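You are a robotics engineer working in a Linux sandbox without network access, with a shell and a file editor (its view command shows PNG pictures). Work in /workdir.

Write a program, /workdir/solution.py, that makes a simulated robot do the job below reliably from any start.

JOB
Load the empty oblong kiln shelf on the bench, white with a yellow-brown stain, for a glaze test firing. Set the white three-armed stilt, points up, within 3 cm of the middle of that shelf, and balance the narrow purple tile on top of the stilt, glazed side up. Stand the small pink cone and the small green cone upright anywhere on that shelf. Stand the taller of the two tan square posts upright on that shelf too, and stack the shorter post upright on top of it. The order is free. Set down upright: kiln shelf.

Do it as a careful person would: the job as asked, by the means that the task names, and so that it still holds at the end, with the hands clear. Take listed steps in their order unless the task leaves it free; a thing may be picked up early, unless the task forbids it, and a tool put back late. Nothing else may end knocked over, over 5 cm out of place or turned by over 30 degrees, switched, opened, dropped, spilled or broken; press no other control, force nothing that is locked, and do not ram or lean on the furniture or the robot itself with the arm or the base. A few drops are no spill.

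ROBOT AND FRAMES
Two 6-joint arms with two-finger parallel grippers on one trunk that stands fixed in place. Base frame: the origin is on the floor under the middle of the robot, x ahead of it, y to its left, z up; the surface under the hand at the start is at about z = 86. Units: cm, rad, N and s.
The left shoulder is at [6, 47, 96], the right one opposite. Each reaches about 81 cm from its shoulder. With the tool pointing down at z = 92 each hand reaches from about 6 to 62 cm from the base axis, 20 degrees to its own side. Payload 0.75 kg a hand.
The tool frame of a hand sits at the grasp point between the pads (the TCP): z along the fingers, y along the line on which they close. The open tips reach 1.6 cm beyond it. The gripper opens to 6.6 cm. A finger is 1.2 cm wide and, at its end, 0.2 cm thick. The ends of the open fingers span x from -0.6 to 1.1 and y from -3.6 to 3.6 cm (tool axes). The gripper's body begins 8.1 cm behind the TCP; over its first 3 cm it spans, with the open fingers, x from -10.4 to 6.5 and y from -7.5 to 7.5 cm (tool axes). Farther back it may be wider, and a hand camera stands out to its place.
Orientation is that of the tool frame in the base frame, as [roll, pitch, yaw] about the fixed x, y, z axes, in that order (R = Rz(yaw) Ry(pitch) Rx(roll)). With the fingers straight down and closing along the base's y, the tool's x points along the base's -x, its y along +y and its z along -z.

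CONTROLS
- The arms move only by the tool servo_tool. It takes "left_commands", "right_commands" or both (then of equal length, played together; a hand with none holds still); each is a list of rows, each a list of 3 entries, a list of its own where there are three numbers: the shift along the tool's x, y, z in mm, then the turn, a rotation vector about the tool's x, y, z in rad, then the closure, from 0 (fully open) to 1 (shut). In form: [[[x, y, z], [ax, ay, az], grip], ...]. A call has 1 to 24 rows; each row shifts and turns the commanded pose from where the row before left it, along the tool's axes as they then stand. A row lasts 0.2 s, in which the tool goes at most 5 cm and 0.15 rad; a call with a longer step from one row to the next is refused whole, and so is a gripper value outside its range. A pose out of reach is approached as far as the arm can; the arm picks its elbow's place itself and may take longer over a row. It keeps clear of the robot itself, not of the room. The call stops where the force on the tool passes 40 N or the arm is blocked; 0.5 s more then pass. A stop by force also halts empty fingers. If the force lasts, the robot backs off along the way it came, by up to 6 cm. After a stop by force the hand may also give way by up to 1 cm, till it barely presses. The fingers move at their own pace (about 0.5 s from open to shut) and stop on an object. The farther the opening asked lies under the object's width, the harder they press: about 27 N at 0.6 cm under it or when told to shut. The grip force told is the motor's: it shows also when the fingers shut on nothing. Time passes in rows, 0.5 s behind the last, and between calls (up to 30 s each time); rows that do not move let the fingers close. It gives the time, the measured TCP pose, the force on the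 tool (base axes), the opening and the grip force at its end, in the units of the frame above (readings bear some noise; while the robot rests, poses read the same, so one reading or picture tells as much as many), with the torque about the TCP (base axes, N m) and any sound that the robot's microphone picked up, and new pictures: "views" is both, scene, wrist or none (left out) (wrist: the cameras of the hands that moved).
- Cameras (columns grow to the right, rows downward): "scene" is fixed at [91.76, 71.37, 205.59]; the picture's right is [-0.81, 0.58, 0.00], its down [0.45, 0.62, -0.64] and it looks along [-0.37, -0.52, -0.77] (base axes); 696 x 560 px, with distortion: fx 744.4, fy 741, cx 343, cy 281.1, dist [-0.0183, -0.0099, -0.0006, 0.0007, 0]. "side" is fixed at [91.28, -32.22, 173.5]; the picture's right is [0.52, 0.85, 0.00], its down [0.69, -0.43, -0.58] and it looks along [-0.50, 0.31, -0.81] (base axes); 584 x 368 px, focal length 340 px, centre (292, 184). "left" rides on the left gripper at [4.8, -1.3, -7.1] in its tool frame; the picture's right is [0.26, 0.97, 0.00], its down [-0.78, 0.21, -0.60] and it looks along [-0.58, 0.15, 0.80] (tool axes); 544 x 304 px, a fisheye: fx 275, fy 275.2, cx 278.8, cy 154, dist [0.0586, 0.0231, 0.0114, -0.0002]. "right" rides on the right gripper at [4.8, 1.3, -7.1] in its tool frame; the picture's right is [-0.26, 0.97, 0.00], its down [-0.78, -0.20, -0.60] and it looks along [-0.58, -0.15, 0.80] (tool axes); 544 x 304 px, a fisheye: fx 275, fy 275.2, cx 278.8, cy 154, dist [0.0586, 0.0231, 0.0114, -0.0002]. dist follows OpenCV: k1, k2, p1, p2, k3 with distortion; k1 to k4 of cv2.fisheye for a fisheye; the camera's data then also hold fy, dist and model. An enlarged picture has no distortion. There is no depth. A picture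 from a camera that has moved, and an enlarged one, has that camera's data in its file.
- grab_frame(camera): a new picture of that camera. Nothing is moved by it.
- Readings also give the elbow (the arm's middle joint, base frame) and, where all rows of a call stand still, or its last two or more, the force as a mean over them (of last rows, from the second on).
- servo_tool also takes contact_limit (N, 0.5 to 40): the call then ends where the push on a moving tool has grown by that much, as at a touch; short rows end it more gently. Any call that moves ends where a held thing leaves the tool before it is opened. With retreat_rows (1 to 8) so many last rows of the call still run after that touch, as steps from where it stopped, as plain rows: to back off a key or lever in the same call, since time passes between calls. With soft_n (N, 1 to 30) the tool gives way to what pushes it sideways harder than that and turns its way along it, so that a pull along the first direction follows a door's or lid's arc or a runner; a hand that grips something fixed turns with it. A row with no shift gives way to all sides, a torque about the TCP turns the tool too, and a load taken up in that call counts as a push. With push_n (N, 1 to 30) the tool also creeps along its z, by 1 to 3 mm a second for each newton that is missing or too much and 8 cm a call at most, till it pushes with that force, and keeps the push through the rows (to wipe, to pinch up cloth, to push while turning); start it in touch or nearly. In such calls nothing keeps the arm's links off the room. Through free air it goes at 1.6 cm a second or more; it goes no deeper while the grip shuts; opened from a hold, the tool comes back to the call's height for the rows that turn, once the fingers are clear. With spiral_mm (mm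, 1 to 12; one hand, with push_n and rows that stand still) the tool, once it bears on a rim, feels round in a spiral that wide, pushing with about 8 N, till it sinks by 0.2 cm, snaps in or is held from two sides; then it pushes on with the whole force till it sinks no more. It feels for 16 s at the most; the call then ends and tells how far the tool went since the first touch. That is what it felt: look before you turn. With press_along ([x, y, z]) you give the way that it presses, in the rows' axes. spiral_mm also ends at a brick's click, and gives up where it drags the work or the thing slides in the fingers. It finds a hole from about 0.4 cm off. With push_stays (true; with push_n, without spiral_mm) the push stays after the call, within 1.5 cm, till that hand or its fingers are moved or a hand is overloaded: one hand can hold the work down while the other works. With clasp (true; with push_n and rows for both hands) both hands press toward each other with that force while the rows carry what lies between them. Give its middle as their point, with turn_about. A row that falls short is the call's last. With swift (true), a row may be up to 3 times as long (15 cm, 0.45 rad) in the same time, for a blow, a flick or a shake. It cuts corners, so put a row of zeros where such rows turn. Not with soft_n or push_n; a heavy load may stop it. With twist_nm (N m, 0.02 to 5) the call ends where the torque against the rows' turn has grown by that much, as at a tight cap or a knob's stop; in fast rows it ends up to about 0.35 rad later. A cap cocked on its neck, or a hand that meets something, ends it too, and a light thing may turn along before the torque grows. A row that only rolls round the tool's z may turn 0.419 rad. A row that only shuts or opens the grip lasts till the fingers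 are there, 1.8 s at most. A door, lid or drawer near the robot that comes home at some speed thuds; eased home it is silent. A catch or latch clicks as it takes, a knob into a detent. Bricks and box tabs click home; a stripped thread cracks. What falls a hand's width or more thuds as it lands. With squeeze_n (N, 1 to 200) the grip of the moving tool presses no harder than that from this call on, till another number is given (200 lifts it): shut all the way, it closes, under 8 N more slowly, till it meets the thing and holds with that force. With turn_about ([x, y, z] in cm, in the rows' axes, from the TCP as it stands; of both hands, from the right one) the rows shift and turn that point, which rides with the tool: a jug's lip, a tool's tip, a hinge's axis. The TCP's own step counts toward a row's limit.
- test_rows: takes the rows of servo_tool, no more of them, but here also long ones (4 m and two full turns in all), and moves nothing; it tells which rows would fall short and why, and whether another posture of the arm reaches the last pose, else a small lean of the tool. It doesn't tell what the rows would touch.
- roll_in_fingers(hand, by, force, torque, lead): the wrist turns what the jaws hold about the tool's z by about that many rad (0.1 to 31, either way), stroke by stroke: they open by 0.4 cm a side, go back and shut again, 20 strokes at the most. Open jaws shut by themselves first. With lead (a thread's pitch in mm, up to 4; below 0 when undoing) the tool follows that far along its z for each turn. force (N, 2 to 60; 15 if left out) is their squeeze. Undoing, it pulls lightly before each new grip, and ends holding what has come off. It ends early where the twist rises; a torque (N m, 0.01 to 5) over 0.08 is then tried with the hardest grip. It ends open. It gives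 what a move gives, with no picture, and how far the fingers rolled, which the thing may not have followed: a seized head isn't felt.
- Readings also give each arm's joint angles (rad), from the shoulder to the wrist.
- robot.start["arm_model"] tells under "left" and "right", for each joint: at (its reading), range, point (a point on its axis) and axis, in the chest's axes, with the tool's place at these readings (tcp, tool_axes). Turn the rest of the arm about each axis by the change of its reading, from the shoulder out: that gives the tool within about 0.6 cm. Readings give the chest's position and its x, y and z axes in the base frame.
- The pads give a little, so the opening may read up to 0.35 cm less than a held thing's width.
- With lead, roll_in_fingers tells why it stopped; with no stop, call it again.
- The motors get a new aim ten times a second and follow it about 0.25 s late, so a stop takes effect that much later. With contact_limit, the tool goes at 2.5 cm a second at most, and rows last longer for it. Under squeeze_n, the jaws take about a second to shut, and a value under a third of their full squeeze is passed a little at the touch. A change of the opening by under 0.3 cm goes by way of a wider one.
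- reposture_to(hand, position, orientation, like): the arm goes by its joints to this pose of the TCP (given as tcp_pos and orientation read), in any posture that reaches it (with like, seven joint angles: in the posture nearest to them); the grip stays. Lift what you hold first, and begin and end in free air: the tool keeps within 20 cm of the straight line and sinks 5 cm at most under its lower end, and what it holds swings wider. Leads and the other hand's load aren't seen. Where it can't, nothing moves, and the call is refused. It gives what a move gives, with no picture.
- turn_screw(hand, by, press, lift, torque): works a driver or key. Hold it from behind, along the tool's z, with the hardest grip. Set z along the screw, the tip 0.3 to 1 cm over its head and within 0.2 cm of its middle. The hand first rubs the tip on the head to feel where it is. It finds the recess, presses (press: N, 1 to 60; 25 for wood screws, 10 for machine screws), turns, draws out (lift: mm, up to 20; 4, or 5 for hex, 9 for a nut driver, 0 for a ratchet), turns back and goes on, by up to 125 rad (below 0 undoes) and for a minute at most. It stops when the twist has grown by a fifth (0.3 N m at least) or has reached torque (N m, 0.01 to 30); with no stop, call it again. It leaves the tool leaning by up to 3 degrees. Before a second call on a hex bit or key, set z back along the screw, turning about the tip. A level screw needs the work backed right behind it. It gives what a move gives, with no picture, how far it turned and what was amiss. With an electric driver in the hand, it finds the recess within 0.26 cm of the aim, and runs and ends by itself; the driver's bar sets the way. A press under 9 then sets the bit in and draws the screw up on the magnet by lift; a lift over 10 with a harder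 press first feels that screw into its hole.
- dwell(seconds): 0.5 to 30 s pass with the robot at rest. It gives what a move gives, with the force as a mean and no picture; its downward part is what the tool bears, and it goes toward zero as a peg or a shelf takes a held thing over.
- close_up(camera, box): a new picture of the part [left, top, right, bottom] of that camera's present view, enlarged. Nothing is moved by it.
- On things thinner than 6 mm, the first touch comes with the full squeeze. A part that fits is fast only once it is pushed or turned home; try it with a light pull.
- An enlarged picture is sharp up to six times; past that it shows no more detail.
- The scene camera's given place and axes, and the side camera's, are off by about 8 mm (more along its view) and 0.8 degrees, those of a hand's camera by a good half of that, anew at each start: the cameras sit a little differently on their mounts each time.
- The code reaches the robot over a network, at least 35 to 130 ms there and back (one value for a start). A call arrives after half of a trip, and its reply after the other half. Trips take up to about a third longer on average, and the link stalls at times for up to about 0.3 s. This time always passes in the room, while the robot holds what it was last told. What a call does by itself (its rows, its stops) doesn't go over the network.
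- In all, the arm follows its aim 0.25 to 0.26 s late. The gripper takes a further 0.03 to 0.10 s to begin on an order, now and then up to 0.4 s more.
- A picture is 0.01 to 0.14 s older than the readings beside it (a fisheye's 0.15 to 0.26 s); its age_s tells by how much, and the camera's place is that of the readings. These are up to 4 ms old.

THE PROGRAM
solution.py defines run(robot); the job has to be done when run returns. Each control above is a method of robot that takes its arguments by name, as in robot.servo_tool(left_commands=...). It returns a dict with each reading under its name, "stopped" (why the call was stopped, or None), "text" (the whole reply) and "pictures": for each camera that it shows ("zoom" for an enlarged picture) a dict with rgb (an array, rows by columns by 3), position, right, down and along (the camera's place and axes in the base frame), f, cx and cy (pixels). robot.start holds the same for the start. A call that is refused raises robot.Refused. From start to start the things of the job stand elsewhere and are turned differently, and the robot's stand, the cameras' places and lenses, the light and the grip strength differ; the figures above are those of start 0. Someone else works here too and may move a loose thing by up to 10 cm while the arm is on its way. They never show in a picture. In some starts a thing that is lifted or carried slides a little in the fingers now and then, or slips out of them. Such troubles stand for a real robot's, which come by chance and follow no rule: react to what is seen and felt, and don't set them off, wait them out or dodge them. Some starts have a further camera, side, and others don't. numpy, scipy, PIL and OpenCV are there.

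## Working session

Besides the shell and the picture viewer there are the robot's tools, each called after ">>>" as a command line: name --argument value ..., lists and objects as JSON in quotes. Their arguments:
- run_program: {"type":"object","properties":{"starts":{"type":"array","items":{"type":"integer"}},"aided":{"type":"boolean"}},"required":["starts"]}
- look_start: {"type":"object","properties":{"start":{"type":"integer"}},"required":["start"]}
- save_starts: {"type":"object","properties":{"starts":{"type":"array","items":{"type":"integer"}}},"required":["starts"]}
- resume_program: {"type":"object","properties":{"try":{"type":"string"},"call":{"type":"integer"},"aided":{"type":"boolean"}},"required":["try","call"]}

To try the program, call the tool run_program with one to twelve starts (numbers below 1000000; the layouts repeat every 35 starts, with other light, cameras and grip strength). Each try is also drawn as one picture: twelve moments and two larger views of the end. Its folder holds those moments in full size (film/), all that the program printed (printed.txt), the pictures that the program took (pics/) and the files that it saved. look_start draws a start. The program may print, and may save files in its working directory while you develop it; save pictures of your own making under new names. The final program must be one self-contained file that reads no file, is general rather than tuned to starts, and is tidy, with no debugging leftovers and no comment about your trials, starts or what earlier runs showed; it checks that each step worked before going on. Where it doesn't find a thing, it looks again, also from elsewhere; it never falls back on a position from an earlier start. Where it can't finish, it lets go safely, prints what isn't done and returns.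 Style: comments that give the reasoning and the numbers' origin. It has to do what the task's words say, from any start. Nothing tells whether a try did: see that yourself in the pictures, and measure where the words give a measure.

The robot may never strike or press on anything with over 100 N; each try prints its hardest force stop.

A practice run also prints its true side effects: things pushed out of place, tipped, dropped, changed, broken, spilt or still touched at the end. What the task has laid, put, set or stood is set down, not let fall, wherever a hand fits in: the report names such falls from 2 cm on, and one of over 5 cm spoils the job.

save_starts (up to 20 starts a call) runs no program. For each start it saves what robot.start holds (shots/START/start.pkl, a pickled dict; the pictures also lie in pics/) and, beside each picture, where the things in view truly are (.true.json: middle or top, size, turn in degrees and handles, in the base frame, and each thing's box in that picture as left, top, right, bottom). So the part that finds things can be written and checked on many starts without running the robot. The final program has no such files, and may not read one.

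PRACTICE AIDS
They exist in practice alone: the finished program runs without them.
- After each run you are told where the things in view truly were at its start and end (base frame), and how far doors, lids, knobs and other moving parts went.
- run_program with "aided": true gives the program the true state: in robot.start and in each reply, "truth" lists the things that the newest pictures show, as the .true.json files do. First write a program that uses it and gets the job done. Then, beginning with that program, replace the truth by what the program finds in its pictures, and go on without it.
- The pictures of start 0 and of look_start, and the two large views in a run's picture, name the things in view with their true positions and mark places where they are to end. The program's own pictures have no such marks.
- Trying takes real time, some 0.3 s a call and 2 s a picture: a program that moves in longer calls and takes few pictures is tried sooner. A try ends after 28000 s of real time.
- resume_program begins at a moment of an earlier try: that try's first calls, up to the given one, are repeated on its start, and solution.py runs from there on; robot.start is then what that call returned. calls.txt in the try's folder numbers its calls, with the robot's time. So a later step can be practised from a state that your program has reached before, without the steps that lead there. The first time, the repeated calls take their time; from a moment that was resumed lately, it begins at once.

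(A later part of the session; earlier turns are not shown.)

>>> run_program --starts '[2517,2554,2591,2628,2665,2702,2739,2776,2813,2850,2887,2924]' --aided true

```text
start 2517: the program ran to its end; ended at 549 s after 291 calls; force stops 0; side effects: none; picture: runs/025_start2517/film.png
truly, at the start (base frame, cm): kiln stilt middle [32.3, 8.6, 87.2], turned -61.0 degrees; half kiln shelf top [64.9, 16.6, 88.2], turned 69.0 degrees; liner tile middle [32.4, -0.2, 86.5], turned -21.0 degrees; firing cone middle [25.9, -7.8, 87.1], turned -166.0 degrees; guard cone middle [38.8, -19.3, 87.1], turned 22.0 degrees; kiln post middle [31.2, 28.1, 91.1], turned -97.0 degrees; short kiln post middle [30.2, 35.5, 88.5], turned 138.0 degrees; firing cone tip middle [25.8, -7.8, 89.5], turned to 0.0 degrees (shut 0.0, open 95.0); guard cone tip middle [38.9, -19.3, 89.5], turned to 0.0 degrees (shut 0.0, open 95.0); half kiln shelf middle [64.9, 16.6, 87.1], turned 69.0 degrees
truly, at the end (base frame, cm): kiln stilt middle [64.2, 16.4, 89.4], turned -104.0 degrees; half kiln shelf top [64.9, 16.6, 88.2], turned 69.0 degrees; liner tile middle [64.3, 16.3, 89.9], turned -14.0 degrees; firing cone middle [64.9, 35.4, 89.3], turned -105.0 degrees; guard cone middle [49.4, 0.3, 89.3], turned -46.0 degrees; kiln post middle [54.1, 7.6, 93.3], turned -45.0 degrees; short kiln post middle [54.2, 7.6, 100.9], turned -135.0 degrees; kitchen scale tare button middle [54.4, 69.5, 87.9], slid to -0.0 (shut 0.0, open 0.2)
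truly, parts that move: firing cone tip turns from 0 (shut) to 95 (open) degrees: 0 at the start, 0 to 0 on the way, 0 at the end; guard cone tip turns from 0 (shut) to 95 (open) degrees: 0 at the start, 0 to 0 on the way, 0 at the end; kitchen scale tare button slides from 0 (shut) to 2 (open) mm: -0 at the start, -0 to -0 on the way, -0 at the end
The shelf is loaded.
sim 549 real 1001 cpu 146 calls 291 pics 94

start 2554: the program ran to its end; ended at 747 s after 336 calls; force stops 0; side effects: none; picture: runs/025_start2554/film.png
truly, at the start (base frame, cm): kiln stilt middle [31.6, 7.0, 87.2], turned -109.0 degrees; half kiln shelf top [52.6, 7.4, 88.2], turned 87.0 degrees; liner tile middle [30.2, -6.1, 86.5], turned -110.0 degrees; firing cone middle [25.2, -24.0, 87.1], turned 66.0 degrees; guard cone middle [35.5, -24.8, 87.1], turned 121.0 degrees; kiln post middle [28.5, 19.0, 91.1], turned -124.0 degrees; short kiln post middle [29.1, 41.9, 88.5], turned -103.0 degrees; firing cone tip middle [25.3, -23.9, 89.5], turned to 0.0 degrees (shut 0.0, open 95.0); guard cone tip middle [35.5, -24.8, 89.5], turned to 0.0 degrees (shut 0.0, open 95.0); half kiln shelf middle [52.6, 7.4, 87.1], turned 87.0 degrees
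truly, at the end (base frame, cm): kiln stilt middle [53.2, 8.0, 89.4], turned 29.0 degrees; half kiln shelf top [52.6, 7.4, 88.2], turned 87.0 degrees; liner tile middle [52.4, 10.9, 89.6], turned -62.0 degrees; firing cone middle [44.6, -12.1, 89.3], turned 50.0 degrees; guard cone middle [58.4, -12.6, 89.3], turned 28.0 degrees; kiln post middle [45.0, 28.8, 93.3], turned -120.0 degrees; short kiln post middle [45.1, 28.9, 100.9], turned -124.0 degrees
truly, parts that move: firing cone tip turns from 0 (shut) to 95 (open) degrees: 0 at the start, 0 to 0 on the way, 0 at the end; guard cone tip turns from 0 (shut) to 95 (open) degrees: 0 at the start, 0 to 0 on the way, 0 at the end
Looking again, as the tile is not where it was.
Looking again, as the stilt is not where it was.
Looking again, as the short post is not where it was.
Not done: stilt, tile.
sim 746 real 1482 cpu 281 calls 336 pics 116

start 2591: the program ran to its end; ended at 529 s after 285 calls; force stops 0; side effects: none; picture: runs/025_start2591/film.png
truly, at the start (base frame, cm): kiln stilt middle [29.1, 19.0, 87.2], turned 2.0 degrees; half kiln shelf top [53.3, 13.3, 88.2], turned -88.0 degrees; liner tile middle [27.0, -0.4, 86.5], turned 92.0 degrees; firing cone middle [28.7, -15.6, 87.1], turned 47.0 degrees; guard cone middle [35.7, -26.4, 87.1], turned -45.0 degrees; kiln post middle [32.1, 32.3, 91.1], turned -27.0 degrees; short kiln post middle [37.2, 43.0, 88.5], turned 96.0 degrees; firing cone tip middle [28.8, -15.5, 89.5], turned to 0.0 degrees (shut 0.0, open 95.0); guard cone tip middle [35.8, -26.5, 89.5], turned to 0.0 degrees (shut 0.0, open 95.0); half kiln shelf middle [53.3, 13.3, 87.1], turned -88.0 degrees
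truly, at the end (base frame, cm): kiln stilt middle [53.1, 12.7, 89.4], turned -105.0 degrees; half kiln shelf top [53.3, 13.3, 88.2], turned -88.0 degrees; liner tile middle [53.1, 12.8, 89.9], turned 166.0 degrees; firing cone middle [45.3, -7.9, 89.3], turned 44.0 degrees; guard cone middle [59.2, -7.3, 89.3], turned 29.0 degrees; kiln post middle [45.9, 30.5, 93.3], turned -16.0 degrees; short kiln post middle [45.9, 30.5, 100.9], turned 74.0 degrees
truly, parts that move: firing cone tip turns from 0 (shut) to 95 (open) degrees: 0 at the start, 0 to 0 on the way, 0 at the end; guard cone tip turns from 0 (shut) to 95 (open) degrees: 0 at the start, 0 to 0 on the way, 0 at the end
The shelf is loaded.
sim 529 real 1067 cpu 151 calls 285 pics 98

start 2628: the program ran to its end; ended at 546 s after 287 calls; force stops 0; side effects: none; picture: runs/025_start2628/film.png
truly, at the start (base frame, cm): kiln stilt middle [25.9, 5.8, 87.2], turned 67.0 degrees; half kiln shelf top [58.7, 5.2, 88.2], turned -77.0 degrees; liner tile middle [29.6, -2.8, 86.5], turned -19.0 degrees; firing cone middle [26.2, -12.8, 87.1], turned 76.0 degrees; guard cone middle [36.1, -32.2, 87.1], turned 51.0 degrees; kiln post middle [29.8, 14.2, 91.1], turned 73.0 degrees; short kiln post middle [26.1, 24.7, 88.5], turned -12.0 degrees; firing cone tip middle [26.2, -12.7, 89.5], turned to 0.0 degrees (shut 0.0, open 95.0); guard cone tip middle [36.1, -32.1, 89.5], turned to 0.0 degrees (shut 0.0, open 95.0); half kiln shelf middle [58.7, 5.2, 87.1], turned -77.0 degrees
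truly, at the end (base frame, cm): kiln stilt middle [58.7, 5.7, 89.4], turned 1.0 degrees; half kiln shelf top [58.7, 5.2, 88.2], turned -77.0 degrees; liner tile middle [57.6, 5.3, 89.9], turned -31.0 degrees; firing cone middle [56.4, -15.1, 89.3], turned 30.0 degrees; guard cone middle [53.1, -8.7, 89.3], turned 29.0 degrees; kiln post middle [47.4, 22.2, 93.3], turned 60.0 degrees; short kiln post middle [47.4, 22.2, 100.9], turned -32.0 degrees
truly, parts that move: firing cone tip turns from 0 (shut) to 95 (open) degrees: 0 at the start, 0 to 0 on the way, 0 at the end; guard cone tip turns from 0 (shut) to 95 (open) degrees: 0 at the start, 0 to 0 on the way, 0 at the end
The shelf is loaded.
sim 546 real 1089 cpu 163 calls 287 pics 98

start 2665: the program ran to its end; ended at 594 s after 304 calls; force stops 0; side effects: none; picture: runs/025_start2665/film.png
truly, at the start (base frame, cm): kiln stilt middle [30.8, 8.9, 87.2], turned -112.0 degrees; half kiln shelf top [63.0, 10.3, 88.2], turned 73.0 degrees; liner tile middle [38.8, 2.8, 86.5], turned -92.0 degrees; firing cone middle [26.4, -9.2, 87.1], turned 142.0 degrees; guard cone middle [40.0, -21.6, 87.1], turned 174.0 degrees; kiln post middle [28.4, 20.7, 91.1], turned 61.0 degrees; short kiln post middle [44.6, 46.0, 88.5], turned 147.0 degrees; firing cone tip middle [26.3, -9.2, 89.5], turned to 0.0 degrees (shut 0.0, open 95.0); guard cone tip middle [39.9, -21.6, 89.5], turned to 0.0 degrees (shut 0.0, open 95.0); half kiln shelf middle [63.0, 10.3, 87.1], turned 73.0 degrees
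truly, at the end (base frame, cm): kiln stilt middle [62.6, 11.0, 89.4], turned 45.0 degrees; half kiln shelf top [63.0, 10.3, 88.2], turned 73.0 degrees; liner tile middle [62.5, 10.6, 89.9], turned -48.0 degrees; firing cone middle [50.3, -7.8, 89.3], turned 134.0 degrees; guard cone middle [62.1, -11.3, 89.3], turned -136.0 degrees; kiln post middle [59.7, 29.3, 93.3], turned 74.0 degrees; short kiln post middle [59.5, 29.2, 100.9], turned 162.0 degrees
truly, parts that move: firing cone tip turns from 0 (shut) to 95 (open) degrees: 0 at the start, 0 to 0 on the way, 0 at the end; guard cone tip turns from 0 (shut) to 95 (open) degrees: 0 at the start, 0 to 0 on the way, 0 at the end; kitchen scale tare button slides from 0 (shut) to 2 (open) mm: -0 at the start, -0 to -0 on the way, -0 at the end
Looking again, as the pink cone is not where it was.
Looking again, as the green cone lies otherwise than it seemed.
The shelf is loaded.
sim 593 real 1020 cpu 164 calls 304 pics 99

start 2702: the program ran to its end; ended at 585 s after 314 calls; force stops 0; side effects: none; picture: runs/025_start2702/film.png
truly, at the start (base frame, cm): kiln stilt middle [34.5, -14.9, 87.2], turned 69.0 degrees; half kiln shelf top [64.5, -14.5, 88.2], turned -72.0 degrees; liner tile middle [42.0, -22.4, 86.5], turned -87.0 degrees; firing cone middle [32.0, -46.8, 87.1], turned 103.0 degrees; guard cone middle [29.8, -40.2, 87.1], turned -111.0 degrees; kiln post middle [35.0, 7.3, 91.1], turned 19.0 degrees; short kiln post middle [39.6, 16.3, 88.5], turned -136.0 degrees; guard cone tip middle [29.8, -40.3, 89.5], turned to 0.0 degrees (shut 0.0, open 95.0); firing cone tip middle [32.0, -46.7, 89.5], turned to 0.0 degrees (shut 0.0, open 95.0)
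truly, at the end (base frame, cm): kiln stilt middle [63.8, -14.2, 89.4], turned 106.0 degrees; half kiln shelf top [64.5, -14.5, 88.2], turned -72.0 degrees; liner tile middle [63.6, -14.2, 89.9], turned -164.0 degrees; firing cone middle [63.4, -33.2, 89.3], turned 16.0 degrees; guard cone middle [53.0, -1.6, 89.3], turned -134.0 degrees; kiln post middle [57.9, 5.5, 93.3], turned 46.0 degrees; short kiln post middle [58.0, 5.7, 100.9], turned -41.0 degrees
truly, parts that move: guard cone tip turns from 0 (shut) to 95 (open) degrees: 0 at the start, 0 to 0 on the way, 0 at the end; firing cone tip turns from 0 (shut) to 95 (open) degrees: 0 at the start, 0 to 0 on the way, 0 at the end; second kiln isolator lever turns from -40 (shut) to 40 (open) degrees: 40 at the start, 40 to 40 on the way, 40 at the end
Looking again, as the tall post is not where it was.
The shelf is loaded.
sim 585 real 1114 cpu 147 calls 314 pics 100

start 2739: the program ran to its end; ended at 1567 s after 731 calls; force stops 0; side effects: none; picture: runs/025_start2739/film.png
truly, at the start (base frame, cm): kiln stilt middle [37.1, -12.3, 87.2], turned -5.0 degrees; half kiln shelf top [74.0, -15.9, 88.2], turned 64.0 degrees; liner tile middle [33.4, -29.3, 86.5], turned -23.0 degrees; firing cone middle [28.5, -18.6, 87.1], turned -53.0 degrees; guard cone middle [29.9, -43.9, 87.1], turned 8.0 degrees; kiln post middle [36.6, -0.1, 91.1], turned -47.0 degrees; short kiln post middle [35.4, 13.3, 88.5], turned 43.0 degrees; firing cone tip middle [28.5, -18.7, 89.5], turned to 0.0 degrees (shut 0.0, open 95.0); guard cone tip middle [30.0, -43.8, 89.5], turned to 0.0 degrees (shut 0.0, open 95.0); kitchen scale tare button middle [54.4, 59.5, 87.9], slid to -0.0 (shut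 0.0, open 0.2); square tile middle [57.0, 47.0, 86.5], turned -96.0 degrees
truly, at the end (base frame, cm): kiln stilt middle [72.3, -16.4, 89.4], turned -105.0 degrees; half kiln shelf top [74.0, -15.9, 88.2], turned 64.0 degrees; liner tile middle [72.1, -15.5, 89.9], turned -135.0 degrees; firing cone middle [59.3, -30.2, 89.3], turned -75.0 degrees; guard cone middle [71.9, -36.2, 89.3], turned -76.0 degrees; kiln post middle [67.1, -30.1, 93.3], turned -75.0 degrees; short kiln post middle [67.6, -30.3, 100.9], turned -165.0 degrees
truly, parts that move: firing cone tip turns from 0 (shut) to 95 (open) degrees: 0 at the start, 0 to 0 on the way, 0 at the end; guard cone tip turns from 0 (shut) to 95 (open) degrees: 0 at the start, 0 to 0 on the way, 0 at the end; kitchen scale tare button slides from 0 (shut) to 2 (open) mm: -0 at the start, -0 to -0 on the way, -0 at the end; second kiln isolator lever turns from -40 (shut) to 40 (open) degrees: 40 at the start, 40 to 40 on the way, 40 at the end
Looking again, as the tall post is not where it was.
The shelf is loaded.
sim 1567 real 2551 cpu 586 calls 731 pics 219

start 2776: the program ran to its end; ended at 654 s after 332 calls; force stops 0; side effects: none; picture: runs/025_start2776/film.png
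truly, at the start (base frame, cm): kiln stilt middle [40.0, -2.7, 87.2], turned -9.0 degrees; half kiln shelf top [70.6, -10.2, 88.2], turned 106.0 degrees; liner tile middle [46.0, -26.3, 86.5], turned 83.0 degrees; firing cone middle [31.1, -19.4, 87.1], turned -50.0 degrees; guard cone middle [45.4, -45.9, 87.1], turned -141.0 degrees; kiln post middle [32.2, 14.2, 91.1], turned -45.0 degrees; short kiln post middle [42.5, 24.2, 88.5], turned -119.0 degrees; firing cone tip middle [31.2, -19.5, 89.5], turned to 0.0 degrees (shut 0.0, open 95.0); guard cone tip middle [45.3, -46.0, 89.5], turned to 0.0 degrees (shut 0.0, open 95.0)
truly, at the end (base frame, cm): kiln stilt middle [69.4, -10.8, 89.4], turned -135.0 degrees; half kiln shelf top [70.6, -10.2, 88.2], turned 106.0 degrees; liner tile middle [69.8, -9.9, 89.9], turned 17.0 degrees; firing cone middle [68.7, -28.8, 89.3], turned 14.0 degrees; guard cone middle [58.0, 2.5, 89.3], turned -45.0 degrees; kiln post middle [63.2, 9.4, 93.3], turned 60.0 degrees; short kiln post middle [63.1, 9.4, 100.9], turned -30.0 degrees
truly, parts that move: firing cone tip turns from 0 (shut) to 95 (open) degrees: 0 at the start, 0 to 0 on the way, 0 at the end; guard cone tip turns from 0 (shut) to 95 (open) degrees: 0 at the start, 0 to 0 on the way, 0 at the end
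The shelf is loaded.
sim 654 real 1056 cpu 154 calls 332 pics 101

start 2813: the program ran to its end; ended at 549 s after 286 calls; force stops 0; side effects: none; picture: runs/025_start2813/film.png
truly, at the start (base frame, cm): kiln stilt middle [42.9, 21.5, 87.2], turned -95.0 degrees; half kiln shelf top [62.2, 24.9, 88.2], turned 95.0 degrees; liner tile middle [34.3, 11.4, 86.5], turned -34.0 degrees; firing cone middle [29.5, -0.7, 87.1], turned -125.0 degrees; guard cone middle [31.4, -21.8, 87.1], turned 128.0 degrees; kiln post middle [29.6, 34.9, 91.1], turned -174.0 degrees; short kiln post middle [32.6, 42.2, 88.5], turned -118.0 degrees; guard cone tip middle [31.4, -21.7, 89.5], turned to 0.0 degrees (shut 0.0, open 95.0); half kiln shelf middle [62.2, 24.9, 87.1], turned 95.0 degrees; firing cone tip middle [29.5, -0.8, 89.5], turned to 0.0 degrees (shut 0.0, open 95.0)
truly, at the end (base frame, cm): kiln stilt middle [62.3, 24.3, 89.4], turned -106.0 degrees; half kiln shelf top [62.2, 24.9, 88.2], turned 95.0 degrees; liner tile middle [62.4, 24.5, 89.9], turned -15.0 degrees; firing cone middle [53.8, 41.8, 89.3], turned -1.0 degrees; guard cone middle [55.2, 3.3, 89.3], turned -136.0 degrees; kiln post middle [66.0, 42.8, 93.3], turned 165.0 degrees; short kiln post middle [66.2, 42.9, 100.9], turned 168.0 degrees
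truly, parts that move: guard cone tip turns from 0 (shut) to 95 (open) degrees: 0 at the start, 0 to 0 on the way, 0 at the end; firing cone tip turns from 0 (shut) to 95 (open) degrees: 0 at the start, 0 to 0 on the way, 0 at the end; kitchen scale tare button slides from 0 (shut) to 2 (open) mm: -0 at the start, -0 to -0 on the way, -0 at the end
Looking again, as the tile is not where it was.
The shelf is loaded.
sim 549 real 994 cpu 160 calls 286 pics 95

start 2850: the program ran to its end; ended at 578 s after 309 calls; force stops 0; side effects: none; picture: runs/025_start2850/film.png
truly, at the start (base frame, cm): kiln stilt middle [25.9, 16.9, 87.2], turned 12.0 degrees; half kiln shelf top [68.3, 4.6, 88.2], turned 95.0 degrees; liner tile middle [30.9, 1.2, 86.5], turned 8.0 degrees; firing cone middle [32.7, -11.8, 87.1], turned 24.0 degrees; guard cone middle [32.9, -28.0, 87.1], turned 114.0 degrees; kiln post middle [47.4, 27.6, 91.1], turned 123.0 degrees; short kiln post middle [30.5, 31.0, 88.5], turned 160.0 degrees; firing cone tip middle [32.8, -11.7, 89.5], turned to 0.0 degrees (shut 0.0, open 95.0); guard cone tip middle [32.8, -27.9, 89.5], turned to 0.0 degrees (shut 0.0, open 95.0); square tile middle [57.0, 47.0, 86.5], turned -96.0 degrees
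truly, at the end (base frame, cm): kiln stilt middle [67.5, 5.6, 89.4], turned 135.0 degrees; half kiln shelf top [68.3, 4.6, 88.2], turned 95.0 degrees; liner tile middle [68.0, 4.8, 89.9], turned -17.0 degrees; firing cone middle [61.5, -17.1, 89.3], turned 30.0 degrees; guard cone middle [60.8, -8.4, 89.3], turned -164.0 degrees; kiln post middle [57.8, 24.6, 93.3], turned 150.0 degrees; short kiln post middle [57.8, 24.7, 100.9], turned 149.0 degrees
truly, parts that move: firing cone tip turns from 0 (shut) to 95 (open) degrees: 0 at the start, 0 to 0 on the way, 0 at the end; guard cone tip turns from 0 (shut) to 95 (open) degrees: 0 at the start, 0 to 0 on the way, 0 at the end; kitchen scale tare button slides from 0 (shut) to 2 (open) mm: -0 at the start, -0 to -0 on the way, -0 at the end
Looking again, as the stilt is not where it was.
The shelf is loaded.
sim 578 real 1025 cpu 148 calls 309 pics 95

start 2887: the program ran to its end; ended at 637 s after 338 calls; force stops 0; side effects: none; picture: runs/025_start2887/film.png
truly, at the start (base frame, cm): kiln stilt middle [37.7, 6.1, 87.2], turned -131.0 degrees; half kiln shelf top [65.0, 18.0, 88.2], turned -109.0 degrees; liner tile middle [40.8, -9.4, 86.5], turned -99.0 degrees; firing cone middle [29.6, -1.7, 87.1], turned 94.0 degrees; guard cone middle [44.8, -27.1, 87.1], turned 14.0 degrees; kiln post middle [31.7, 18.7, 91.1], turned 79.0 degrees; short kiln post middle [40.0, 34.7, 88.5], turned -161.0 degrees; firing cone tip middle [29.6, -1.6, 89.5], turned to 0.0 degrees (shut 0.0, open 95.0); guard cone tip middle [44.9, -27.1, 89.5], turned to 0.0 degrees (shut 0.0, open 95.0); half kiln shelf middle [65.0, 18.0, 87.1], turned -109.0 degrees
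truly, at the end (base frame, cm): kiln stilt middle [65.7, 17.9, 89.4], turned -14.0 degrees; half kiln shelf top [65.0, 18.0, 88.2], turned -109.0 degrees; liner tile middle [64.8, 18.0, 89.9], turned -44.0 degrees; firing cone middle [53.6, 5.4, 89.3], turned 136.0 degrees; guard cone middle [49.9, 1.1, 89.3], turned 136.0 degrees; kiln post middle [62.2, 37.3, 93.3], turned 75.0 degrees; short kiln post middle [62.3, 37.3, 100.9], turned -107.0 degrees; kitchen scale tare button middle [54.4, 69.5, 87.9], slid to -0.0 (shut 0.0, open 0.2)
truly, parts that move: firing cone tip turns from 0 (shut) to 95 (open) degrees: 0 at the start, 0 to 0 on the way, 0 at the end; guard cone tip turns from 0 (shut) to 95 (open) degrees: 0 at the start, 0 to 0 on the way, 0 at the end; kitchen scale tare button slides from 0 (shut) to 2 (open) mm: -0 at the start, -0 to -0 on the way, -0 at the end
Looking again, as the green cone is not where it was.
The shelf is loaded.
sim 637 real 1119 cpu 170 calls 338 pics 104

start 2924: the program ran to its end; ended at 536 s after 299 calls; force stops 0; side effects: none; picture: runs/025_start2924/film.png
truly, at the start (base frame, cm): kiln stilt middle [34.9, 24.3, 87.2], turned 59.0 degrees; half kiln shelf top [59.4, 25.3, 88.2], turned -87.0 degrees; liner tile middle [40.1, 2.0, 86.5], turned -83.0 degrees; firing cone middle [25.1, 15.6, 87.1], turned 167.0 degrees; guard cone middle [37.0, -12.4, 87.1], turned 82.0 degrees; kiln post middle [39.0, 36.8, 91.1], turned 169.0 degrees; short kiln post middle [36.6, 47.1, 88.5], turned 81.0 degrees; half kiln shelf middle [59.4, 25.3, 87.1], turned -87.0 degrees; firing cone tip middle [25.0, 15.6, 89.5], turned to 0.0 degrees (shut 0.0, open 95.0); square tile middle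 [57.0, 62.0, 86.5], turned -96.0 degrees; kitchen scale tare button middle [54.4, 74.5, 87.9], slid to -0.0 (shut 0.0, open 0.2); sponge middle [71.0, 60.0, 87.6]; guard cone tip middle [37.1, -12.3, 89.5], turned to 0.0 degrees (shut 0.0, open 95.0)
truly, at the end (base frame, cm): kiln stilt middle [59.9, 25.5, 89.4], turned 44.0 degrees; half kiln shelf top [59.4, 25.3, 88.2], turned -87.0 degrees; liner tile middle [59.8, 25.6, 89.9], turned -45.0 degrees; firing cone middle [51.7, 42.3, 89.3], turned 180.0 degrees; guard cone middle [53.3, 5.9, 89.3], turned 120.0 degrees; kiln post middle [60.3, 44.6, 93.3], turned 179.0 degrees; short kiln post middle [60.4, 44.6, 100.9], turned 92.0 degrees; kitchen scale tare button middle [54.4, 74.5, 87.9], slid to -0.0 (shut 0.0, open 0.2)
truly, parts that move: firing cone tip turns from 0 (shut) to 95 (open) degrees: 0 at the start, 0 to 0 on the way, 0 at the end; kitchen scale tare button slides from 0 (shut) to 2 (open) mm: -0 at the start, -0 to -0 on the way, -0 at the end; guard cone tip turns from 0 (shut) to 95 (open) degrees: 0 at the start, 0 to 0 on the way, 0 at the end
The shelf is loaded.
sim 536 real 1013 cpu 173 calls 299 pics 104
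```

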